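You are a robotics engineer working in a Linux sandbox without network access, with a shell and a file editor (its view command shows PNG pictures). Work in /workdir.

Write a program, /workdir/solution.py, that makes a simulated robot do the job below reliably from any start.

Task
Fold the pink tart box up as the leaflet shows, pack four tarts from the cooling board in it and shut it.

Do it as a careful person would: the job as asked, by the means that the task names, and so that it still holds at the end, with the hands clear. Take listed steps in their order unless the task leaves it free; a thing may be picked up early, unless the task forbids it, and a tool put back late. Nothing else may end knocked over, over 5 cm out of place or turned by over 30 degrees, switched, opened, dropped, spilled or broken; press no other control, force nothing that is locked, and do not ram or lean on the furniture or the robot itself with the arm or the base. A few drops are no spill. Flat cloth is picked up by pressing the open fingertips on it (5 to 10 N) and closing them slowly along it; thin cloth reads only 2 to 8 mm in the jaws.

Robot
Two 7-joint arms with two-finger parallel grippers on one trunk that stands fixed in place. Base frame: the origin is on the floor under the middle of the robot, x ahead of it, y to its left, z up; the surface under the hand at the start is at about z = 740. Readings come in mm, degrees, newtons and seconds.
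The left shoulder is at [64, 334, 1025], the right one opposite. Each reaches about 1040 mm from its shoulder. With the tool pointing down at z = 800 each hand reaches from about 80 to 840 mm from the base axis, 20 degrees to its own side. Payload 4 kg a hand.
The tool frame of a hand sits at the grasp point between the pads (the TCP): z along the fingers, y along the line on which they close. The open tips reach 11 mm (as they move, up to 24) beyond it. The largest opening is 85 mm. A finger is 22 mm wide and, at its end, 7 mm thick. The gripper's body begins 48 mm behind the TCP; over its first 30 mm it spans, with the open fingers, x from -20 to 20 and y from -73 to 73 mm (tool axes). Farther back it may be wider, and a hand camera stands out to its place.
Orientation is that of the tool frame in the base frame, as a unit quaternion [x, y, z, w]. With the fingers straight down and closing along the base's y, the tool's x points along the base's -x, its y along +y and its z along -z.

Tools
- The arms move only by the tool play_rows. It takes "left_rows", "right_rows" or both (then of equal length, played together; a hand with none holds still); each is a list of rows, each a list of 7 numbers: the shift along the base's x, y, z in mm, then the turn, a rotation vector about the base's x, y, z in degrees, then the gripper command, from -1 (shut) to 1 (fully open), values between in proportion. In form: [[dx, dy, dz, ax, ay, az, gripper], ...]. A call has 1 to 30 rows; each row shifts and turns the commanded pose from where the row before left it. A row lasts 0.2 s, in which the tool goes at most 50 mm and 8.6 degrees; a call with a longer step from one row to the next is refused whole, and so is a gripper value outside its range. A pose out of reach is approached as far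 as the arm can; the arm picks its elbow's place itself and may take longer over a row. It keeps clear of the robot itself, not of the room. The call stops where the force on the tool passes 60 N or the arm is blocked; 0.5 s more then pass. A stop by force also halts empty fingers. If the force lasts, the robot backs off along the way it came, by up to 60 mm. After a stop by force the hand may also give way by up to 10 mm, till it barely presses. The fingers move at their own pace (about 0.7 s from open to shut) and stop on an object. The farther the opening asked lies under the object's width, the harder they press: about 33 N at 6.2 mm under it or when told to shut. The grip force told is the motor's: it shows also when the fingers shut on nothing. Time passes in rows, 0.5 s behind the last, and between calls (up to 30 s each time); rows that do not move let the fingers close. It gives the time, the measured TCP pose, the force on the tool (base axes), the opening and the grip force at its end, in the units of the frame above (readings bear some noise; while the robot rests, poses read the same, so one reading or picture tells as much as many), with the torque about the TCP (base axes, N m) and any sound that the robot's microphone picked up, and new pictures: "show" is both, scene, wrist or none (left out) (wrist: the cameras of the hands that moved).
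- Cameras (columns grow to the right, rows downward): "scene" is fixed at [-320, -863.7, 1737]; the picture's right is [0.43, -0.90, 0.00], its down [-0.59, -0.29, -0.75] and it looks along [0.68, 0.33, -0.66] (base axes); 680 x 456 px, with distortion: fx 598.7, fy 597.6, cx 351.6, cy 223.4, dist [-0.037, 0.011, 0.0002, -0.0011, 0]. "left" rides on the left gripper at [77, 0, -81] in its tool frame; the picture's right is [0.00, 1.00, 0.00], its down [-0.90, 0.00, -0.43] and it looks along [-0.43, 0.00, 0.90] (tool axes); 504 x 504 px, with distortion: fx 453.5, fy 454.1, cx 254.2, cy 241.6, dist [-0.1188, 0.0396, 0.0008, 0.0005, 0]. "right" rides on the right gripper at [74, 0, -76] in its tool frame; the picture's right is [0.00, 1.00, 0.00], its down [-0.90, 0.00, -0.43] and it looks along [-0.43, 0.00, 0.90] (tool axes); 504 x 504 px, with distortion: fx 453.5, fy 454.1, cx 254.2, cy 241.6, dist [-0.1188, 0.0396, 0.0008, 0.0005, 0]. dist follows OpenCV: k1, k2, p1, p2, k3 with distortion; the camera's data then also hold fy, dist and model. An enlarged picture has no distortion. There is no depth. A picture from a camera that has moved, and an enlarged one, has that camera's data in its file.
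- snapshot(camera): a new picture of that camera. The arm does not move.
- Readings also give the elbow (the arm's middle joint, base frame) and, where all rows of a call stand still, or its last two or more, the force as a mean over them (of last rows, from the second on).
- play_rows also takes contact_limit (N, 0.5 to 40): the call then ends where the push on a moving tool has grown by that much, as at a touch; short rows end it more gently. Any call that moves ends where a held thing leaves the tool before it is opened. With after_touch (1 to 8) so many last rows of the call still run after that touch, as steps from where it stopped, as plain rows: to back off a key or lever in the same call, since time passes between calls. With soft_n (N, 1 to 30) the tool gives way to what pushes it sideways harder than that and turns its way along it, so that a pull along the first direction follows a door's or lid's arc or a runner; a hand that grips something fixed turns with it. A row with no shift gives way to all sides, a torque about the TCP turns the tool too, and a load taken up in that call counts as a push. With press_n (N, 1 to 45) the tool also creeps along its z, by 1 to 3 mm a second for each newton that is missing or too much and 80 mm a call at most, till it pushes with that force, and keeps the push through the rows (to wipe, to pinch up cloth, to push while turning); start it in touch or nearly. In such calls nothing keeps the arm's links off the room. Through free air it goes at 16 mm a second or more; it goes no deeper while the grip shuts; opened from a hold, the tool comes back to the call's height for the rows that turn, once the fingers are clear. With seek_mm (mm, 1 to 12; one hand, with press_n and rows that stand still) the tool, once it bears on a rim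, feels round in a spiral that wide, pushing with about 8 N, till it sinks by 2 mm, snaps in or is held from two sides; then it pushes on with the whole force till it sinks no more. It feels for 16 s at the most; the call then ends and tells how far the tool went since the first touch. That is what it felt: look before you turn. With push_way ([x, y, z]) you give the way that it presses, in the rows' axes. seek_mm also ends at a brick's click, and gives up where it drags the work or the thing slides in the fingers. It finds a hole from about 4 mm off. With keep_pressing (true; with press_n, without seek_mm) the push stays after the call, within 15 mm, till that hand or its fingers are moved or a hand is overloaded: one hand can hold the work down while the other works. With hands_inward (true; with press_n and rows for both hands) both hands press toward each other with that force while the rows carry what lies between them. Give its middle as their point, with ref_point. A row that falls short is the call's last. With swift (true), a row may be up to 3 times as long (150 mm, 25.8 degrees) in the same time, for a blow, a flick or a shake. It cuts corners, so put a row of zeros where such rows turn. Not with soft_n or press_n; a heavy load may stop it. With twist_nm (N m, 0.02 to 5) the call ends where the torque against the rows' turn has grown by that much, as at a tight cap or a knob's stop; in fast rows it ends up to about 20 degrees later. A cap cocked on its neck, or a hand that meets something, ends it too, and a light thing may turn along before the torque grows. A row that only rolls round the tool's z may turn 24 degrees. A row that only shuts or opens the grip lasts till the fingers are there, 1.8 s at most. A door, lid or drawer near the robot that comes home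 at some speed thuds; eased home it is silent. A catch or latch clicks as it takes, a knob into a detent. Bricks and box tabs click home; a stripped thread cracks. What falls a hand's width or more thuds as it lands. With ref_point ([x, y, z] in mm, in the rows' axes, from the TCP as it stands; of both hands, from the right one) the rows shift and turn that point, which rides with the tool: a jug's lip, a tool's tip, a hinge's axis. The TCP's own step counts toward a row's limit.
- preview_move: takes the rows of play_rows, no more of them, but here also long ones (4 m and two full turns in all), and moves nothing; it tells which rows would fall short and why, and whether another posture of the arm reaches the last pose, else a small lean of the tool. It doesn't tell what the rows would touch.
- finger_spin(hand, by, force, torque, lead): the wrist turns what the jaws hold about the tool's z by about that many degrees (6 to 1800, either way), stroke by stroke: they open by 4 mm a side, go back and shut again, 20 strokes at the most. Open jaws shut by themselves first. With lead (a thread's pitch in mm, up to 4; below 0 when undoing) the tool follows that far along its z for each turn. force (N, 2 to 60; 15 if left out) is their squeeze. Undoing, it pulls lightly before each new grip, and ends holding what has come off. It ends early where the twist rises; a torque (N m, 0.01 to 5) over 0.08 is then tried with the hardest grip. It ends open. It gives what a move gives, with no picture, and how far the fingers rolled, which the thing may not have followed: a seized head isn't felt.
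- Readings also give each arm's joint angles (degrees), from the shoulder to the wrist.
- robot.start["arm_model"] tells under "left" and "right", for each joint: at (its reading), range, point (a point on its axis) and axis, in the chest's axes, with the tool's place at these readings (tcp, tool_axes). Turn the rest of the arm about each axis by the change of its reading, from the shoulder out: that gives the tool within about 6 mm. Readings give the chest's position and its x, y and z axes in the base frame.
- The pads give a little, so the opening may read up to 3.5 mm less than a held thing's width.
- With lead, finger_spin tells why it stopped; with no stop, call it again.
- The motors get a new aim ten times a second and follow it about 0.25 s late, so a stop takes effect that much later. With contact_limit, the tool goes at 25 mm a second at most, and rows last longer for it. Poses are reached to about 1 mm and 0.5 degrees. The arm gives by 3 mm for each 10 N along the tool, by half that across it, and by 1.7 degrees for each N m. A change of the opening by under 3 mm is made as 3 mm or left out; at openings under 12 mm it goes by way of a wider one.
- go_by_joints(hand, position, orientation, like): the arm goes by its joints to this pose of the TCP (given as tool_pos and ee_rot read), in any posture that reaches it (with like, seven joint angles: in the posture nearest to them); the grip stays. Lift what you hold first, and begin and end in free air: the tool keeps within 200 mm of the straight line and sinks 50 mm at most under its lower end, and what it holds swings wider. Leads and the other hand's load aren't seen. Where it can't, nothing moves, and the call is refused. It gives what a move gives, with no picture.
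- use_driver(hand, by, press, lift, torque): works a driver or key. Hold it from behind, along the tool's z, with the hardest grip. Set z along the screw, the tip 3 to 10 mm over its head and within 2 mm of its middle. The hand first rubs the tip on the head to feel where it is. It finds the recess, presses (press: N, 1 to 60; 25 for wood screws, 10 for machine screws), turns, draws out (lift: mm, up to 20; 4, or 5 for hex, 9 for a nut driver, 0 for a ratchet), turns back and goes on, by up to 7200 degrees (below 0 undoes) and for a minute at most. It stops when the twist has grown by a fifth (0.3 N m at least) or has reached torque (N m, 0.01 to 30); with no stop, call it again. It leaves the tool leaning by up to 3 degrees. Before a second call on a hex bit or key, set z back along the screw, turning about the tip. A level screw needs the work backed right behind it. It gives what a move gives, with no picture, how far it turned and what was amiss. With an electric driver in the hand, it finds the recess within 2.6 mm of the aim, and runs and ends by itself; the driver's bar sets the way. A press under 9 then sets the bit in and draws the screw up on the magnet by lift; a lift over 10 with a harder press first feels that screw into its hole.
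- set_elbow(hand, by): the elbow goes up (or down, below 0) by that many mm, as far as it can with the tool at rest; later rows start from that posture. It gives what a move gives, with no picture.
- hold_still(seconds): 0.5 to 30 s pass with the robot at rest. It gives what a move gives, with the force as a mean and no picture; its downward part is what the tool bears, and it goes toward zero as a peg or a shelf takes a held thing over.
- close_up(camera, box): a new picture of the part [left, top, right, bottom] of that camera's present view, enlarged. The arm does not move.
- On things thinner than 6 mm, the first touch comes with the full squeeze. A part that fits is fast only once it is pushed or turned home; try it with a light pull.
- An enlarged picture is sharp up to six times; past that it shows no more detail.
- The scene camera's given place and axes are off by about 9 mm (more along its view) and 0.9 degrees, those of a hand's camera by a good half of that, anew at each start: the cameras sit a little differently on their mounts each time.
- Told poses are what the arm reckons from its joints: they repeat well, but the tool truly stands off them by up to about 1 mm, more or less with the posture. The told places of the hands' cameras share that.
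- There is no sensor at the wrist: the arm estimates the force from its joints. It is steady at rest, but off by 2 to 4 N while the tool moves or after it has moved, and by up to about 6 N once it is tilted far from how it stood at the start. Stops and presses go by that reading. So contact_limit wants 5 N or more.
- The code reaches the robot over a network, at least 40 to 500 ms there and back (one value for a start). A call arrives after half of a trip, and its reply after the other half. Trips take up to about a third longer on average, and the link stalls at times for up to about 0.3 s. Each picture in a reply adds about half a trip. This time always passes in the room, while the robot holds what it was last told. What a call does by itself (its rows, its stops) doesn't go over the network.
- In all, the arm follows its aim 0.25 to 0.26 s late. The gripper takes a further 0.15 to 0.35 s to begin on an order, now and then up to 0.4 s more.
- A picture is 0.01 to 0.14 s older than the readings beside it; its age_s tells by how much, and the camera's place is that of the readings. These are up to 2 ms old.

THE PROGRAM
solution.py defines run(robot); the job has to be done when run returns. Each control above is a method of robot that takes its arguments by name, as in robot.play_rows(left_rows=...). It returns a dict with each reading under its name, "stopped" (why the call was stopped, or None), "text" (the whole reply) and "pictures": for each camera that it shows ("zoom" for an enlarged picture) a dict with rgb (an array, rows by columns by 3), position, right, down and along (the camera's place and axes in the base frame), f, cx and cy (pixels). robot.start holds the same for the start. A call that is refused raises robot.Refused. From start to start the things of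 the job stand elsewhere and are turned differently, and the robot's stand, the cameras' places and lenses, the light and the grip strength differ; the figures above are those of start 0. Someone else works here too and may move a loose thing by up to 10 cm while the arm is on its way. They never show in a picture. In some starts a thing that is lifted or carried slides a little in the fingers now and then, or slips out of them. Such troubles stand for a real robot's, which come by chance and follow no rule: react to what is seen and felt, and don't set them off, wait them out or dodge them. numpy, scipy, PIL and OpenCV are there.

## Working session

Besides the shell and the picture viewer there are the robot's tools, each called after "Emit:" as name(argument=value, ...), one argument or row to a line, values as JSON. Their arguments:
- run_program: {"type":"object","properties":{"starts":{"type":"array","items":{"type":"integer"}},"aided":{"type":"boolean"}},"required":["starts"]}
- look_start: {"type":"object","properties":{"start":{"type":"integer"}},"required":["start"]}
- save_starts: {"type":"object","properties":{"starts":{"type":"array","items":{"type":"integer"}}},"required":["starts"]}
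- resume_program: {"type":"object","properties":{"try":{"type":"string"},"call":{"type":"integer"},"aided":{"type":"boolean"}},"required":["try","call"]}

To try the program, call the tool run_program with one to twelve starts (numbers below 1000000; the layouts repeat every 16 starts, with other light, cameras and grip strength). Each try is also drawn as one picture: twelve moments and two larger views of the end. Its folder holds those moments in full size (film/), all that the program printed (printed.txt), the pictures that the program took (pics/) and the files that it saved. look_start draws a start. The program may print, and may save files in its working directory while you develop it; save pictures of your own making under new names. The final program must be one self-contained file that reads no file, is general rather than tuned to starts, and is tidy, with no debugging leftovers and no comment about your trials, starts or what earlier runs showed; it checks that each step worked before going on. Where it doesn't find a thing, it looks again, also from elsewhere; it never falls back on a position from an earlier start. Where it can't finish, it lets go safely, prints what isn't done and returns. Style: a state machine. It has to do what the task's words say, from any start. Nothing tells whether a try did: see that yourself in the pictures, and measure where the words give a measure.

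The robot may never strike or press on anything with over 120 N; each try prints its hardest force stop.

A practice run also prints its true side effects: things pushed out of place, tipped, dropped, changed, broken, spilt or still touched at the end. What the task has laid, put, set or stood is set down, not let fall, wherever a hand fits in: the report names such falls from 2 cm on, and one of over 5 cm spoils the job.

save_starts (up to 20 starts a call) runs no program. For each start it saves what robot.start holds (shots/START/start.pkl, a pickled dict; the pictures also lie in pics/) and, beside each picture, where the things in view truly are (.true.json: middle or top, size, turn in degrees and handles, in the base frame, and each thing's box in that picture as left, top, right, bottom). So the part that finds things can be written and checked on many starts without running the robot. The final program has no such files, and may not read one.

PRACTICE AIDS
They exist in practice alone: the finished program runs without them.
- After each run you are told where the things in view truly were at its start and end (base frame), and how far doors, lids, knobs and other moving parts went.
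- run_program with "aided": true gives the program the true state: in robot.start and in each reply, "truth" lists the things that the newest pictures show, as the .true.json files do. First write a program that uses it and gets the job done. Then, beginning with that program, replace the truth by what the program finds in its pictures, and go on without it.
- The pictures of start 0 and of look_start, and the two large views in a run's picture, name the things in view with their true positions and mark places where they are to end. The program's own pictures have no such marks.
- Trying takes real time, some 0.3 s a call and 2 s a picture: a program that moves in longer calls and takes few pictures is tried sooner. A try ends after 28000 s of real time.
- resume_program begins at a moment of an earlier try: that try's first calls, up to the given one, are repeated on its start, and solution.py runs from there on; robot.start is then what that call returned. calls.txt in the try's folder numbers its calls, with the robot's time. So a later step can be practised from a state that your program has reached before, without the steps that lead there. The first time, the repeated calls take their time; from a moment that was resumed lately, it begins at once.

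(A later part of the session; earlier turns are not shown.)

```bash
cd /workdir && cat src/b_sight.py src/d_push.py
```

```text
class Card:
    """The blank as hinged slabs: pink on both faces and not pink on the cut edges."""

    CELL, CORNER, SHAPE = 0.25, vec(-130, -185), (2040, 1040)

    def __init__(self):
        self.labels = np.zeros(self.SHAPE, np.uint8)
        rows = []
        for index, panel in enumerate(PANELS.values()):
            cells = np.round((panel.outline - self.CORNER) / self.CELL - 0.5).astype(np.int32)
            cv2.fillPoly(self.labels, [cells], index + 1)
            for a, b in zip(panel.outline, np.roll(panel.outline, -1, 0)):
                count = int(np.linalg.norm(b - a) / 4.5)
                rows += [(index, *(a + (b - a) * (k + 0.5) / count), z, *unit(b - a), 0)
                         for k in range(count) for z in (0, CARD)]
        rows = np.array(rows)
        self.owner, self.points, self.tangents = rows[:, 0].astype(int), rows[:, 1:4], rows[:, 4:]

    @staticmethod
    def placements(state):
        """Turn and shift that take each panel from the flat blank to its place."""
        placed = {}
        for name, panel in PANELS.items():
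            if panel.parent is None:
                placed[name] = turn(UP * state['yaw']), vec(state['x'], state['y'], state['z'])
            else:
                axes, shift = placed[panel.parent]
                fold = turn(vec(panel.out[1], -panel.out[0], 0) * state[name])
                placed[name] = axes @ fold, shift + axes @ (panel.hinge - fold @ panel.hinge)
        return tuple(np.array(part) for part in zip(*placed.values()))

    def edge_points(self, placements, chosen):
        axes, shifts = (part[self.owner[chosen]] for part in placements)
        return (np.einsum('nij,nj->ni', axes, self.points[chosen]) + shifts,
                np.einsum('nij,nj->ni', axes, self.tangents[chosen]))

    def label_at(self, points):
        cells = np.clip((points[:, :2] - self.CORNER) / self.CELL, 0, vec(*self.SHAPE[::-1]) - 1)
        return self.labels[cells[:, 1].astype(int), cells[:, 0].astype(int)]

    def cast(self, placements, eye, targets):
        """Whether each ray from the eye meets pink first, and how far off it meets card."""
        rays = targets - eye
        rays /= np.linalg.norm(rays, axis=1, keepdims=True)
        pink, depth = np.zeros(len(rays), bool), np.full(len(rays), np.inf)
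        for label, (axes, shift) in enumerate(zip(*placements), 1):
            start, way = (eye - shift) @ axes, rays @ axes
            near = CARD if start[2] > CARD / 2 else 0.0
            entered = None
            for z in np.linspace(near, CARD - near, 4):
                along = (z - start[2]) / np.where(np.abs(way[:, 2]) < 1e-6, 1e-6, way[:, 2])
                found = self.label_at(start + way * along[:, None])
                entered = found > 0 if entered is None else entered
                hit = (found == label) & (along > 0) & (along < depth)
                pink[hit], depth[hit] = entered[hit], along[hit]
        return pink, depth

    def contours(self, placements, view, chosen):
        """Those of the chosen edge points that part pink from the rest in a view: their indices,
        their pixels and the picture directions that point out of the pink."""
        points, tangents = self.edge_points(placements, chosen)
        sight = points - view.eye
        across = np.cross(tangents, sight)
        across *= 0.8 / (np.linalg.norm(across, axis=1, keepdims=True) + 1e-9)
        pink, depth = (part.reshape(2, -1) for part in self.cast(
            placements, view.eye, np.vstack([points - across, points + across])))
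        pixels = view.project(points)
        keep = ((pink[0] != pink[1]) & (view.sample(view.clear, pixels) > 0.99)
                & (depth.min(0) > np.linalg.norm(sight, axis=1) - 8))
        ahead = view.project(points + tangents) - pixels
        normals = ahead[:, ::-1] * (1, -1) / (np.linalg.norm(ahead, axis=1, keepdims=True) + 1e-9)
        side = ((view.project(points + across) - pixels) * normals).sum(1)
        normals *= (np.sign(side) * np.where(pink[0], 1, -1))[:, None]
        return chosen[keep], pixels[keep], normals[keep]


# --------------------------------------------------------------------------------- seeing

OFF_PICTURE = -9999.0


class View:
    """One picture, its camera and how pink each pixel is."""

    def __init__(self, camera, picture, hidden=()):
        self.camera, self.picture = camera, picture
        self.told_axes = np.array([picture[key] for key in ('right', 'down', 'along')], float).T
        self.eye, self.axes = vec(*picture['position']), self.told_axes
        self.rgb = cv2.GaussianBlur(np.asarray(picture['rgb'], np.float32), (0, 0), 0.7)
        red, green, blue = cv2.split(self.rgb)
        total = red + green + blue + 30
        tint = (red + blue - 2 * green) / total
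        counts, steps = np.histogram(tint[total > 150], 24, (-0.06, 0.045))
        neutral = float(steps[np.convolve(counts, (1, 2, 1), 'same').argmax()] + 0.002)
        self.pinkness = (tint - neutral) * total
        self.pink = np.clip((tint - neutral - 0.02) / 0.05, 0, 1)
        self.clear = np.zeros(total.shape, np.float32)
        self.clear[4:-4, 4:-4] = 1
        for corners in hidden:
            pixels = self.project(corners, 25)
            if (pixels != OFF_PICTURE).all():
                cv2.fillConvexPoly(self.clear, cv2.convexHull(np.round(pixels).astype(np.int32)), 0)

    def mount(self, state):
        """Take in the camera's offsets from its told place."""
        offsets = [state.get((self.camera, k), 0) for k in range(6)]
        self.eye = self.picture['position'] + self.told_axes @ offsets[:3]
        self.axes = self.told_axes @ turn(offsets[3:])

    def project(self, points, widest=1.0):
        local = (points - self.eye) @ self.axes
        flat = local[..., :2] / np.maximum(local[..., 2:], 1e-3)
        x, y = flat[..., 0], flat[..., 1]
        k1, k2, p1, p2, k3 = self.picture.get('dist', np.zeros(5))
        r2 = np.minimum(x * x + y * y, 1.0)
        scale = 1 + r2 * (k1 + r2 * (k2 + r2 * k3))
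        u = x * scale + 2 * p1 * x * y + p2 * (r2 + 2 * x * x)
        v = y * scale + 2 * p2 * x * y + p1 * (r2 + 2 * y * y)
        pixels = np.stack([self.picture['f'] * u + self.picture['cx'],
                           self.picture.get('fy', self.picture['f']) * v + self.picture['cy']], -1)
        return np.where((x * x + y * y < widest)[..., None], pixels, OFF_PICTURE)

    @staticmethod
    def sample(image, pixels):
        """The image's values at these pixels, zero outside it."""
        if pixels.size == 0:
            return np.zeros(pixels.shape[:-1] + image.shape[2:])
        grid = pixels.astype(np.float32)
        values = cv2.remap(image, grid if grid.ndim == 3 else grid[None], None, cv2.INTER_LINEAR)
        return values if grid.ndim == 3 else values[0]


def level_grid(frame, xs, ys, z=0.0):
    """Base frame points of a level grid; its rows run along the frame's x."""
    x, y = np.meshgrid(xs, ys)
    return frame.to_base(np.stack([x, y, np.full(x.shape, float(z))], -1))


class Sight:
    """What is known of the box's place, its fold angles and the cameras' mounts."""

    def __init__(self, table_height):
        self.card = Card()
        self.state = {'x': 0.0, 'y': 0.0, 'z': table_height, 'yaw': 0.0,
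                      **{name: 0.0 for name in HINGES}}

    @property
    def box(self):
        return Frame([self.state[key] for key in 'xyz'], self.state['yaw'])

    def measure(self, view, reach, panels=tuple(PANELS)):
        """Pair the model's contours with the steps in pinkness up to reach pixels away."""
        view.mount(self.state)
        wanted = np.array([name in panels for name in PANELS])[self.card.owner]
        chosen, pixels, normals = self.card.contours(
            Card.placements(self.state), view, np.flatnonzero(wanted))
        offsets = np.arange(-reach - 1.5, reach + 1.6, 0.5)
        line = pixels[:, None] + normals[:, None] * offsets[:, None]
        amount, share = view.sample(view.pinkness, line), view.sample(view.pink, line)
        drop, offsets = amount[:, :-4] - amount[:, 4:], offsets[2:-2]
        merit = ((share[:, :-4] - share[:, 4:] + drop / 60)
                 * np.exp(-0.5 * (offsets / (0.8 * reach)) ** 2))
        best = offsets[merit.argmax(1)][:, None]
        weights = np.maximum(drop, 0) ** 2 * (np.abs(offsets - best) <= 1.5) + 1e-9
        shift = (weights * offsets).sum(1) / weights.sum(1)
        found = merit.max(1, initial=0) > 0.3
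        return chosen[found], (pixels + normals * shift[:, None])[found], normals[found], len(found)

    def misfit(self, state, views, pairs):
        placements, parts = Card.placements(state), []
        for view, (chosen, pixels, normals, _) in zip(views, pairs):
            view.mount(state)
            points = self.card.edge_points(placements, chosen)[0]
            parts.append(((view.project(points) - pixels) * normals).sum(1))
        return np.concatenate(parts)

    def fit(self, views, spreads, reaches=(10, 6, 3, 2)):
        """Adjust the named parts of the state, each held to its present value by its spread.
        Returns for each view the share of the model's contour that is found in place."""
        names = list(spreads)
        prior = np.array([self.state.setdefault(name, 0.0) for name in names])
        stiffness = np.array([spreads[name] for name in names], float) ** -2
        for reach in reaches:
            pairs = [self.measure(view, reach) for view in views]
            errors = self.misfit(self.state, views, pairs)
            slopes = np.stack([
                self.misfit({**self.state, name: self.state[name] + 0.01}, views, pairs) - errors
                for name in names], 1) / 0.01
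            now, step = np.array([self.state[name] for name in names]), np.zeros(len(names))
            for _ in range(6):
                weighted = slopes.T * 0.2 / (1 + ((errors + slopes @ step) * 4 / reach) ** 2)
                step = np.linalg.solve(weighted @ slopes + np.diag(stiffness),
                                       stiffness * (prior - now) - weighted @ errors)
            self.state.update(zip(names, now + step))
        return [float((np.abs(self.misfit(self.state, [view], [pair])) < 1.5).sum()
                      / max(pair[3], 40)) for view, pair in zip(views, pairs)]

    def scan(self, view, ranges):
        """Set these hinges to the angles, out of their ranges, that explain the picture best."""
        panels = carried_by(ranges)

        def merit(angles):
            self.state.update(zip(ranges, angles))
            pair = self.measure(view, 3, panels)
            close = np.exp(-0.5 * (self.misfit(self.state, [view], [pair]) / 2.5) ** 2).sum()
            return close - 0.4 * pair[3]

        self.state.update(zip(ranges, max(itertools.product(*ranges.values()), key=merit)))

    def locate(self, views, radius, turns):
        """Search round the present place for where the model's pink shape matches the pictures.
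        Returns the share of that shape that was seen to match."""
        cell, box = 4.0, self.box
        near, wide = (np.arange(-count, count + 1) * cell for count in (92, 92 + int(radius / cell)))
        evidence, seen = 0, 0
        for view in views:
            view.mount(self.state)
            pixels = view.project(level_grid(box, wide, wide, CARD))
            evidence += view.sample((2 * view.pink - 1) * view.clear, pixels)
            seen += view.sample(view.clear, pixels)
        evidence = (evidence / np.maximum(seen, 1)).astype(np.float32)
        targets = level_grid(box, near, near, CARD).reshape(-1, 3)
        shape = self.card.cast(Card.placements(self.state), views[0].eye, targets)[0]
        shape = shape.reshape(len(near), -1).astype(np.float32)
        template = 2 * shape - cv2.dilate(shape, np.ones((15, 15)))
        results = []
        for angle in turns:
            turned = cv2.warpAffine(
                template, cv2.getRotationMatrix2D((92, 92), -float(angle), 1), template.shape)
            _, score, _, (i, j) = cv2.minMaxLoc(cv2.matchTemplate(evidence, turned, cv2.TM_CCORR))
            results.append((score, wide[i + 92], wide[j + 92], angle))
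        score, x, y, angle = max(results)
        self.state['x'], self.state['y'], _ = box.to_base((x, y, 0))
        self.state['yaw'] = wrap(box.yaw + angle)
        return score / np.abs(template).sum()

    def track(self, view, *scans):
        """Bring the state up to a new picture, searching the given hinge ranges and, if the box is
        not where it was, ever more widely for its place. Returns whether it was recognised."""
        place, before, results = {'x': 8, 'y': 8, 'yaw': 4}, dict(self.state), []
        for search in ('here', 'near', 'far'):
            self.state.update(before)
            if search == 'far':
                self.locate([view], 130, range(-40, 41, 3))
            if search != 'here':
                self.fit([view], place, (20, 12, 6, 3))
            for ranges in scans:
                self.scan(view, ranges)
            folded = {name: 3 for name in HINGES if abs(self.state[name]) > 2}
            self.fit([view], {**place, **folded}, (8, 5, 3, 2))
            share = self.fit([view], place, (2,))[0]
            results.append((share - 0.03 * len(results), dict(self.state)))
            if share > 0.75:
                break
        self.share, state = max(results, key=lambda result: result[0])
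        self.state.update(state if self.share > 0.4 else before)
        return self.share > 0.4


def colours(view, pixels):
    """Log brightness and two hues at these pixels."""
    red, green, blue = np.moveaxis(view.sample(view.rgb, pixels), -1, 0)
    total = red + green + blue + 30
    return np.dstack([np.log(total), (red - green) / total, (green - blue) / total])


class Table:
    """The table's near edge and the free room on it, from several views of the flat blank.

    Only what lies in the table's plane stays in place from view to view. The frame has its origin
    on the edge and its x axis pointing off the table.
    """

    CELL = 2.0
    SPAN = np.arange(-500, 500.1, CELL)

    def __init__(self, sight, views):
        middle = sight.box.to_base((0, 55, 0))
        self.ground = Frame(middle, bearing(-middle))
        grid = level_grid(self.ground, self.SPAN, self.SPAN)
        card = sight.card.label_at(sight.box.from_base(grid).reshape(-1, 3)).reshape(grid.shape[:2])
        away = cv2.distanceTransform((card == 0).astype(np.uint8), cv2.DIST_L2, 5) * self.CELL
        pictures, valid = [], []
        for view in views:
            view.mount(sight.state)
            pixels = view.project(grid)
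            pictures.append(colours(view, pixels))
            valid.append(cv2.erode(view.sample(view.clear, pixels), np.ones((5, 5))) > 0.99)
        pictures, valid = np.array(pictures), np.array(valid) & (away > 7)
        beside = valid & (away < 30)
        pictures -= np.median(pictures[beside], 0)
        hue = np.linalg.norm(pictures[..., 1:], axis=-1)
        plain = np.exp(-(hue / 0.035) ** 2 - (pictures[..., 0] / 0.45) ** 2)
        plain = np.where(valid, plain, 0).sum(0) / np.maximum(valid.sum(0), 1)
        self.frame = self.find_edge(pictures, valid, plain)
        coloured = np.where(valid, hue > 0.06, True).all(0) & valid.any(0)
        coloured &= self.frame.from_base(grid)[..., 0] < -5
        coloured = cv2.morphologyEx(coloured.astype(np.uint8), cv2.MORPH_OPEN, np.ones((4, 4)))
        self.room = np.minimum(cv2.distanceTransform(1 - coloured, cv2.DIST_L2, 5) * self.CELL, 500)

    def find_edge(self, pictures, valid, plain):
        pictures = [cv2.GaussianBlur(picture * (1, 4, 4), (0, 0), 1.0) for picture in pictures]
        down, right = np.array([np.gradient(picture, axis=(0, 1)) for picture in pictures]).swapaxes(0, 1)
        steps = np.sqrt((down ** 2 + right ** 2).sum(-1))
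        steps = np.where(valid, steps, np.inf).min(0)
        rows, columns = np.nonzero((valid.sum(0) >= 2) & (steps > 0.015))
        twice = ((right + 1j * down) ** 2).sum(-1)[:, rows, columns]
        facing = np.angle((twice / (np.abs(twice) + 1e-4) * valid[:, rows, columns]).sum(0)) / 2
        inner = np.stack([columns - 5 * np.cos(facing), rows - 5 * np.sin(facing)], 1)
        strength = np.tanh(steps[rows, columns] / 0.06) * View.sample(plain.astype(np.float32), inner)
        points = np.stack([self.SPAN[columns], self.SPAN[rows]], 1)
        lines = []
        for angle in np.arange(-65, 65, 0.5):
            offsets = points @ cos_sin(angle)
            weights = strength * np.cos(facing - np.radians(angle)) ** 16 * (offsets > 15)
            votes = np.convolve(np.bincount(np.abs(offsets / 2).astype(int), weights, 3), (1, 2, 1), 'same')
            near = weights * steps[rows, columns] * (np.abs(offsets - 2 * votes.argmax() - 1) < 5)
            lines.append((votes.max(), angle, near))
        self.support, angle, weights = max(lines, key=lambda line: line[0], default=(0, 0, 0))
        if self.support < 60:
            raise Failure("the table's edge was not found")
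        centre = np.average(points, 0, weights)
        normal = np.linalg.eigh(np.cov(points.T, aweights=weights))[1][:, 0]
        normal *= np.sign(normal @ cos_sin(angle))
        return Frame(self.ground.to_base((*centre, 0)), self.ground.yaw + bearing(normal))

    def room_at(self, points):
        """Distance from points of the table's frame to the nearest thing on the table."""
        local = self.ground.from_base(self.frame.to_base(points))[..., :2]
        cells = np.clip(np.round((local - self.SPAN[0]) / self.CELL), 0, len(self.SPAN) - 1)
        return self.room[cells[..., 1].astype(int), cells[..., 0].astype(int)]


def find_tarts(view, centre, radius, cell=1.5):
    """Tarts, as (merit, middle of the top), whose tops lie at the height of centre and round it.
    A tart is a golden rim round red jam round a golden star."""
    span = np.arange(-radius - 30, radius + 30, cell)
    grid = level_grid(Frame(centre), span, span)
    pixels = view.project(grid)
    hues, clear = colours(view, pixels), view.sample(view.clear, pixels)
    red = np.clip((hues[..., 1] - hues[..., 2] - 0.14) / 0.1, 0, 1)
    gold = np.clip((hues[..., 2] - 0.07) / 0.06, 0, 1) * np.clip(hues[..., 1] / 0.05, 0, 1)
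    offsets = np.arange(-int(32 / cell), int(32 / cell) + 1) * cell
    distance = np.hypot(*np.meshgrid(offsets, offsets))

    def ring(image, inner, outer):
        kernel = np.clip(np.minimum(distance - inner, outer - distance) / cell + 0.5, 0, 1)
        kernel /= kernel.sum()
        return (cv2.filter2D(image * clear, -1, kernel)
                / np.maximum(cv2.filter2D(clear, -1, kernel), 0.7)).clip(0)

    merit = (ring(red, 14, 21) * ring(gold, 22.5, 25.5) * ring(gold, -1, 6)) ** (1 / 3)
    tarts = []
    while merit.max() > 0.45:
        top = grid[np.unravel_index(merit.argmax(), merit.shape)]
        apart = np.linalg.norm(grid - top, axis=-1)
        weights = np.maximum(merit - 0.9 * merit.max(), 0) * (apart < 10)
        tarts.append((merit.max(), (grid * weights[..., None]).sum((0, 1)) / weights.sum()))
        merit[apart < 40] = 0
    return tarts


# --------------------------------------------------------------------------------- pushing

OVERHANG_EDGE = 40.0
Push = namedtuple('Push', 'start direction length axes result')


class Pusher:
    """Plans fingertip pushes that bring the box to where its right side overhangs the table.

    Places are (x, y, yaw in radians) of the box's friction centre in the table's frame. The
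    fingertip is taken to stick to the card, and the table's friction to resist turning as if it
    acted at the radius of gyration.
    """

    CENTRE, GYRATION = 55j, 135.0
    RUN_UP, STEP, STEPS = 12.0, 3.0, 40

    def __init__(self, sight, table, arm):
        self.table, self.arm = table, arm
        middle = table.frame.from_base(sight.box.to_base((0, self.CENTRE.imag, 0)))
        self.place = complex(*middle[:2]), np.radians(wrap(sight.box.yaw - table.frame.yaw))
        points = sight.card.edge_points(Card.placements(sight.state), np.arange(len(sight.card.owner)))[0]
        hull = cv2.convexHull(sight.box.from_base(points)[:, :2].astype(np.float32))[:, 0]
        hull = hull[:, 0] + 1j * hull[:, 1] - self.CENTRE
        run = np.r_[0, np.cumsum(np.abs(np.roll(hull, -1) - hull))]
        self.rim = np.interp(np.arange(0, run[-1], 30), run, np.r_[hull, hull[0]])
        self.handles = self.list_handles(sight.state)
        shifts = np.arange(-150, 151, 5)
        room = self.room((self.place[0].imag + shifts)[:, None] * 1j - OVERHANG_EDGE + self.rim).min(1)
        self.goal = self.place[0].imag + shifts[(np.minimum(room, 25) - 0.1 * np.abs(shifts)).argmax()]

    @staticmethod
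    def list_handles(state):
        """Where the box can be pushed as it is folded now: point, inward direction and height."""
        handles = []
        for side, sign in (('left', -1), ('right', 1)):
            if state[side + ' side'] < 20:
                handles += [(sign * 119 + 1j * y, -sign, 0) for y in (-100, -55, -15, 20, 55, 95)]
            else:
                x = 78 + 44 * max(cos_sin(state[side + ' side'])[0], 0)
                handles += [(sign * x + 1j * y, -sign, 44) for y in (-60, -20, 20, 60)]
            if state['back wall'] < 10:
                flat = state[side + ' wing'] < 20
                handles += [(sign * (107 if flat else 74) + 1j * y, -sign, 0 if flat else 35)
                            for y in (185, 242)]
        if state['front wall'] < 10:
            handles += [(x - 175j, 1j, 0) for x in (-42, 42)] + [(-172.5j, 1j, 0)]
        elif state['inner wall'] > 70:
            handles += [(x - 83j, 1j, 44) for x in (-50, 0, 50)]
        if state['back wall'] < 10 and state['flap'] < 20:
            handles += [(x + 313j, -1j, 0) for x in (-35, 35)]
        return handles

    def room(self, points):
        return self.table.room_at(np.stack([points.real, points.imag, 0 * points.real], -1))

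    def miss(self, middle, yaw):
        astray = np.maximum(np.abs(middle.imag - self.goal) - 8, 0)
        return np.sqrt((middle.real + OVERHANG_EDGE) ** 2 + (160 * yaw) ** 2 + (0.7 * astray) ** 2)

    def outcomes(self, middle, yaw, points, normals, directions, step):
        """Places after each step of each push from each place, and which of them are safe."""
        spin = np.exp(1j * yaw)[:, None]
        way, first = directions * spin, middle[:, None] + self.rim * spin
        landing = middle[:, None] + points * spin - way * (self.RUN_UP + 11)
        safe = self.room(landing) > np.where(points.imag > 80, 70, 17)
        least_room = np.minimum(self.room(first).min(1) - 1.5, 5)[:, None]
        deepest = np.minimum(first.real.min(1), -190)[:, None] - 12
        middle, yaw, start = middle[:, None], yaw[:, None], yaw[:, None]
        track = []
        for _ in range(int(self.STEP * self.STEPS / step)):
            lever = points * np.exp(1j * yaw)
            inertia, moment = self.GYRATION ** 2 + np.abs(lever) ** 2, lever.conj() * way
            slide = (self.GYRATION ** 2 * way + moment.real * lever) / inertia
            middle, yaw = middle + slide * step, yaw + moment.imag / inertia * step
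            rim = middle[..., None] + self.rim * np.exp(1j * yaw)[..., None]
            safe = (safe & (np.abs(np.angle(slide / normals / np.exp(1j * yaw))) < np.radians(40))
                    & (np.abs(yaw - start) < np.radians(25)) & (rim.real.min(-1) > deepest)
                    & ((middle.real < -25) | (slide.real < 0)) & (self.room(rim).min(-1) > least_room)
                    & ((landing.real < -20) | ((middle + lever).real > 18)))
            track.append((middle, yaw, safe))
        return (np.stack(part, -1) for part in zip(*track))

    def tool_for(self, point, direction):
        """Axes with which the arm can make this push, or None. Behind the box the tool leans
        forward, to keep the camera off what stands there."""
        ends = [vec(spot.real, spot.imag, 0) for spot in (point - 25 * direction, point + 40 * direction)]
        ahead = np.degrees(np.angle(direction))
        trailing = abs(wrap(ahead - self.arm.homeward(self.table.frame, ends[0]))) < 90
        for tilt in (0, 15, 25, 35)[int(direction.real > 0.5):3 + int(trailing)]:
            axes = tool(tilt, ahead, ahead + 180 * trailing)
            poses = [Pose(end - lowest_point(axes) + UP * z, axes) for end in ends for z in (0, 60)]
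            if self.arm.strain(self.table.frame, poses) == 0:
                return axes
        return None

    def plan(self):
        """The first of the two pushes that together come nearest to the goal."""
        middle, yaw = self.place
        spin, options = np.exp(1j * yaw), []
        for (point, normal, height), slant in itertools.product(self.handles, (-25, 0, 25)):
            point, direction = point - self.CENTRE, normal * np.exp(1j * np.radians(slant))
            axes = self.tool_for(middle + point * spin, direction * spin)
            if axes is not None:
                options.append((point, normal, direction, height, axes, abs(slant)))
        if not options:
            raise Failure('the box is out of reach')
        *pushes, heights, tools, slants = (np.array(part) for part in zip(*options))
        middles, yaws, safe = (part[0] for part in self.outcomes(
            np.array([middle]), np.array([yaw]), *pushes, self.STEP))
        misses = np.where(safe, self.miss(middles, yaws), np.inf)
        costs = misses.copy()
        which, when = np.nonzero(safe & (np.arange(self.STEPS) % 4 == 3))
        if len(which):
            *places, fine = self.outcomes(middles[which, when], yaws[which, when], *pushes, 2 * self.STEP)
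            later = np.where(fine, self.miss(*places), np.inf).min((1, 2))
            costs[which, when] = np.minimum(costs[which, when], later + 4 + 0.12 * misses[which, when])
        costs += 0.03 * slants[:, None]
        best, steps = np.unravel_index(costs.argmin(), costs.shape)
        if not safe[best, steps]:
            raise Failure('no push is free')
        point, _, direction, height, axes, _ = options[best]
        slant = np.angle(direction / options[best][1])
        front = 11 * (axes[2, 2] < -0.999) + max(height, 2) * np.hypot(*axes[:2, 2]) / -axes[2, 2]
        start = middle + (point - direction * (self.RUN_UP + front + 8 * abs(np.tan(slant)))) * spin
        origin = middles[best, steps] - self.CENTRE * np.exp(1j * yaws[best, steps])
        return Push(vec(start.real, start.imag, 0), heading(np.degrees(np.angle(direction * spin))),
                    self.RUN_UP + (steps + 1) * self.STEP, axes,
                    (vec(origin.real, origin.imag, 0), np.degrees(yaws[best, steps])))
```

```bash
cd /workdir && cat devrun.py lg.py clear.py dv.py ed.py
```

```text
import sys,pickle,time,traceback,json
sys.path.insert(0,'/workdir')
import dv
from core import *
import core,clear
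TN={'flap':'lid flap','left wing':'left lid wing','right wing':'right lid wing'}
SH={'front wall':'FW','wall top':'WT','inner wall':'IW','back wall':'BW','lid':'LID','flap':'FL','left side':'LS','right side':'RS','left back ear':'LBE','right back ear':'RBE','left front ear':'LFE','right front ear':'RFE','left wing':'LW','right wing':'RW'}
class Done(BaseException): pass
class Proxy:
    def __init__(s,robot,n=0,start=None):
        s.r=robot;s.n=n;s.Refused=robot.Refused;s.start={**(start or {}),**robot.start};s.truth={};s.tarts=[];s.job=None
        s.f=open('log.txt','a');s.take(robot.start);s.clock=s.start['clock']
    def take(s,r):
        for t in r.get('truth') or []: s.truth[t['name']]=t
        ts=[t for t in r.get('truth') or [] if t['name']=='tart']
        if ts: s.tarts=ts
    def log(s,*a):
        print(*a,file=s.f,flush=True)
    def tbox(s):
        t=s.truth.get('pink tart box')
        return t and Frame((*t['centre'][:2],740),t['yaw'])
    def tang(s,n): return s.truth.get('pink tart box '+TN.get(n,n),{}).get('now')
    def angles(s):
        return ' '.join(f'{SH[n]}{s.tang(n):.0f}' for n in HINGES if s.tang(n) is not None and abs(s.tang(n))>1.5)
    def __getattr__(s,name):
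        def call(**k):
            fr=sys._getframe(1);names=[]
            while fr and len(names)<3:
                if fr.f_code.co_filename.endswith('core.py') and fr.f_code.co_name not in('move','note','step','run','picture'): names.append(f'{fr.f_code.co_name}:{fr.f_lineno}')
                fr=fr.f_back
            t0=time.time()
            try: r=getattr(s.r,name)(**k)
            except s.Refused as e:
                s.log('REFUSED',name,names,e);raise
            t1=time.process_time();s.n+=1;s.take(r);s.clock=r.get('clock',s.clock)
            line=f'{s.n} t{s.clock:.0f} {"<".join(names)}'
            if name=='snapshot': line+=' snap '+k['camera']
            B=s.job.box
            if name=='preview_move':
                if 'fall short' in r['text']: s.log(line,'PREVIEW',r['text'][:230].replace('\n',' '))
                return r
            for h in('left','right'):
                if h+'_rows' in k or k.get('hand')==h or (name=='hold_still' and np.linalg.norm(r[h+'_force'])>5):
                    p=vec(*r[h+'_tool_pos']);R=Rotation.from_quat(r[h+'_ee_rot']).as_matrix()
                    line+=f' {h[0].upper()}{len(k.get(h+"_rows",[]))} tip{np.round(B.from_base(p+R[:,2]*tip_length(min(r[h+"_width"],85))),1).tolist()} F{np.round(vec(*r[h+"_force"])@B.axes,1).tolist()} w{r[h+"_width"]} j7={"/".join("%.0f"%a for a in r[h+"_joint angles"])},el{r[h+"_elbow"][2]-740:.0f}'
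            T=s.tbox()
            if T: line+=f' | box{np.round(B.from_base(T.origin)[:2],1).tolist()} {wrap(T.yaw-B.yaw):.1f} {s.angles()}'
            if name=='play_rows': line+=''.join(' ~'+x for x in clear.report(s.start,s.job.readings,r,k))
            if r.get('stopped'): line+=' STOP '+r['stopped'][:160]
            line+=''.join(' !'+l[:220] for l in r.get('text','').splitlines() if 'heard' in l or 'out of reach' in l)
            s.log(line)
            return r
        return call
class Dev(Job):
    stop_at=None;quiet=False
    def errs(s):
        p=s.robot;T=p.tbox()
        if not T: return ' '.join(f'{SH[n]}{s.state[n]:.0f}' for n in HINGES if abs(s.state[n])>1.5)
        return f'err{np.round(s.box.from_base(T.origin),1).tolist()} {wrap(T.yaw-s.box.yaw):.1f} '+' '.join(f'{SH[n]}{s.state[n]:.0f}/{p.tang(n) if p.tang(n) is None else round(p.tang(n))}' for n in HINGES if abs(s.state[n]-(p.tang(n) or 0))>2.5)
    def picture(s,camera):
        v=super().picture(camera)
        p=s.robot
        pickle.dump(dict(camera=camera,picture=v.picture,hidden=[c for a in (s.left,s.right) for c in a.outline(whole=a.side!=camera)],state=dict(s.state),truth=dict(p.truth),tarts=p.tarts),open(f'view_{p.n:04d}.pkl','wb'))
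        return v
    def __init__(s,robot):
        super().__init__(robot);inner=s.sight.track
        def track(view,*scans):
            pickle.dump((dict(s.state),scans),open(f'scan_{robot.n:04d}.pkl','wb'))
            t=time.process_time();ok=inner(view,*scans)
            s.robot.log('   track',ok,f'{s.sight.share:.2f} {time.process_time()-t:.1f}s',s.errs(),'| est',' '.join(f'{SH[n]}{s.state[n]:.0f}' for r in scans for n in r))
            return ok
        s.sight.track=track
    def dump(s,state):
        d={k:v for k,v in s.__dict__.items() if k not in('robot','left','right','readings','sight','carrier')}
        d['arms']={a.side:{k:v for k,v in a.__dict__.items() if k not in('robot','readings')} for a in(s.left,s.right)}
        d['carrier']=s.carrier and s.carrier.side;d['readings']={k:v for k,v in s.readings.items() if k!='pictures'};d['next']=state;d['truth']=s.robot.truth
        pickle.dump(d,open(f'state_{s.robot.n:04d}.pkl','wb'))
    def load(s,d):
        d=dict(d)
        for side,a in d.pop('arms').items(): getattr(s,side).__dict__.update(a)
        s.state.update(d.pop('state'));c=d.pop('carrier');s.carrier=c and getattr(s,c);d.pop('readings');s.robot.truth={**d.pop('truth'),**s.robot.truth}
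        n=d.pop('next');s.__dict__.update({k:v for k,v in d.items() if k not in('stop_at','quiet')});return n
    def step(s,state):
        s.dump(state)
        edge='' if s.table is None else f'edge {s.edge_at(-130):.0f},{s.edge_at(130):.0f}'
        line=f'== c{s.robot.n} t{s.robot.clock:.0f} {state} {s.errs()} {edge} | {s.robot.angles()}'
        s.robot.log(line)
        if not s.quiet: print(line[3:])
        if state==s.stop_at: raise Done
        try: return super().step(state)
        except Failure as e:
            s.robot.log('FAILURE',state,e)
            if s.quiet: print(f'c{s.robot.n}',end=' ')
            raise
def go(robot,resume=None,stop_at=None,state=None,quiet=False,patch=None):
    if resume:
        import glob
        d=pickle.load(open(glob.glob(f'/workdir/runs/{resume[0]}*/state_{resume[1]:04d}.pkl')[0],'rb'))
        p=Proxy(robot,resume[1],d['readings']);j=Dev(p);first=j.load(d)
    else:
        p=Proxy(robot);j=Dev(p);first='find_box'
    p.job=j;j.stop_at=stop_at;j.quiet=quiet
    if patch: patch(j)
    t=time.time()
    try: j.run(state or first)
    except Done: pass
    except Exception: print(traceback.format_exc()[-900:])
    print(f'end c{p.n} t{p.clock:.0f} real {time.time()-t:.0f}s',j.errs(),'|',p.angles())
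import sys,glob,re
run=sys.argv[1];a=int(sys.argv[2]) if len(sys.argv)>2 else 0;b=int(sys.argv[3]) if len(sys.argv)>3 else 9999
full=len(sys.argv)>4
last={};n=0
for l in open(glob.glob(f'/workdir/runs/{run}*/log.txt')[0]):
    l=l.rstrip().replace(', ',',')
    m=re.match(r'(?:== c)?(\d+) ',l)
    if m: n=int(m.group(1))
    if '| ' in l and 'track' not in l:
        h,t=l.split('| ',1) if l.count('| ') else (l,'')
        toks=t.split(' ');out=[]
        for k in toks:
            m2=re.fullmatch(r'([A-Z]{2,3})(-?\d+)',k)
            if m2:
                if last.get(m2.group(1))!=m2.group(2): out.append(k)
                last[m2.group(1)]=m2.group(2)
            else: out.append(k)
        l=h+'|'+' '.join(out)
    l=re.sub(r'^(\d+) t\d+ ([^ <]+)(<[^ <]+)?(<[^ ]+)?',lambda m:m.group(1)+' '+m.group(2)+(m.group(3) or '').split(':')[0],l)
    l=re.sub(r' j7=\S+','',l) if not full else l
    if a<=n<=b and (full or not('snap' in l or ('travel' in l and 'STOP' not in l and '!' not in l and '~' not in l))): print(l[:300 if '~' in l or '!' in l or 'PREV' in l else 190])
# dev only: rough clearance between the arms
from core import *
def hand_pts(w):
    S=[];h=w/2;tip=tip_length(min(w,85))
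    for back in np.arange(4,90,6):
        outer=np.interp(back,(0,37,51,88),(8+h,13+h,30+h*.8,62+h*.26))
        for y in np.arange(outer-7,max(h,0)-1 if back<60 else -1,-9):
            for s in(-1,1):
                for x in((-5,5) if back<45 else(-12,12)): S.append((x,s*y,tip-back,7))
    for z in np.arange(-85,-310,-25): S.append((0,0,z,40 if z>-160 else 44))
    S+=[(75,0,-78,18),(55,0,-90,14),(60,0,-175,22),(-48,10,-85,13),(-48,-10,-85,13),(-48,10,-115,13),(-48,-10,-115,13)]
    return np.array(S,float)
def links(start,side,q):
    m=start['arm_model'][side];P=np.array(m['point'],float);A=np.array(m['axis'],float)
    for i in range(7):
        R=turn(A[i]*(q[i]-m['at'][i]));P[i+1:]=(P[i+1:]-P[i])@R.T+P[i];A[i+1:]=A[i+1:]@R.T
    P=P+start['chest position'];S=[]
    for a,b,r in((0,1,47),(1,3,46),(3,5,42)):
        S+=[(*(P[a]+(P[b]-P[a])*t),r) for t in np.linspace(0,1,12)]
    return np.array(S)
def place(H,pos,ax): return np.c_[H[:,:3]@ax.T+pos,H[:,3]]
def gap(A,B):
    D=np.linalg.norm(A[:,None,:3]-B[None,:,:3],axis=2)-A[:,None,3]-B[None,:,3]
    i,j=np.unravel_index(D.argmin(),D.shape);return D[i,j],i,j
def report(start,before,after,k):
    out=[];Q=lambda r,h:(vec(*r[h+'_tool_pos']),Rotation.from_quat(r[h+'_ee_rot']).as_matrix())
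    H={h:hand_pts(after[h+'_width']) for h in('left','right')}
    for h,o in(('left','right'),('right','left')):
        if h+'_rows' not in k: continue
        other=place(H[o],*Q(after,o));pos,ax=Q(before,h);best=(999,)
        for n,row in enumerate(k[h+'_rows']):
            pos=pos+row[:3];ax=turn(row[3:6])@ax
            g,i,j=gap(place(H[h],pos,ax),other)
            if g<best[0]: best=(g,n,H[h][i,:3].round().astype(int).tolist(),H[o][j,:3].round().astype(int).tolist())
        if best[0]<14: out.append('HANDS %.0f row%d %s %s'%best)
        La={s:links(start,s,after[s+'_joint angles']) for s in H};Ha={s:place(H[s],*Q(after,s)) for s in H}
        g=min(gap(La[h],La[o])[0],gap(La[h],Ha[o])[0],gap(Ha[h],La[o])[0])
        if g<50: out.append('ARMS %.0f'%g)
    return out
import glob,pickle,sys,json
src=''.join(open(f).read() for f in sorted(glob.glob('/workdir/src/[a-z]_*.py')))
open('/workdir/core.py','w').write(src)
from core import *
np.set_printoptions(precision=2,suppress=True,linewidth=180)
def overlay(sight,view,scale=2):
    view.mount(sight.state)
    im=cv2.resize(np.asarray(view.picture['rgb'])[...,::-1],None,fx=scale,fy=scale,interpolation=cv2.INTER_CUBIC).copy()
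    im[cv2.resize(view.clear,None,fx=scale,fy=scale)<0.5]//=2
    c,px,n=sight.card.contours(Card.placements(sight.state),view,np.arange(len(sight.card.owner)))
    for p in px: cv2.circle(im,tuple(np.round(((p+0.5)*scale-0.5)*8).astype(int)),10,(0,255,0),-1,cv2.LINE_AA,3)
    return im
def tile(ims,n,f='/workdir/v/s.png'):
    h=max(i.shape[0] for i in ims);w=max(i.shape[1] for i in ims)
    out=np.zeros((h*((len(ims)+n-1)//n),w*n,3),np.uint8)
    for k,i in enumerate(ims): out[k//n*h:k//n*h+i.shape[0],k%n*w:k%n*w+i.shape[1]]=i
    cv2.imwrite(f,out)
TN={'flap':'lid flap','left wing':'left lid wing','right wing':'right lid wing'}
def load(run,n):
    d=pickle.load(open(glob.glob(f'/workdir/runs/{run}*/view_{n:04d}.pkl')[0],'rb'))
    s=Sight(740);s.state.update(d['state']);v=View(d['camera'],d['picture'],d['hidden']);v.mount(s.state)
    t={n:d['truth'].get('pink tart box '+TN.get(n,n),{}).get('now',s.state[n]) for n in HINGES}
    b=d['truth'].get('pink tart box')
    if b: t.update(x=b['centre'][0],y=b['centre'][1],yaw=b['yaw'])
    return s,v,t,d
class Ed:
    def __init__(s,f): s.f='/workdir/src/'+f; s.s=open(s.f).read()
    def __enter__(s): return s
    def __exit__(s,t,*a):
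        if t is None: open(s.f,'w').write(s.s)
    def rep(s,a,b):
        assert a in s.s,a
        s.s=s.s.replace(a,b)
    def between(s,a,b,new):
        i=s.s.index(a);j=s.s.index(b,i+1) if b else len(s.s)
        s.s=s.s[:i]+new+s.s[j:]
```

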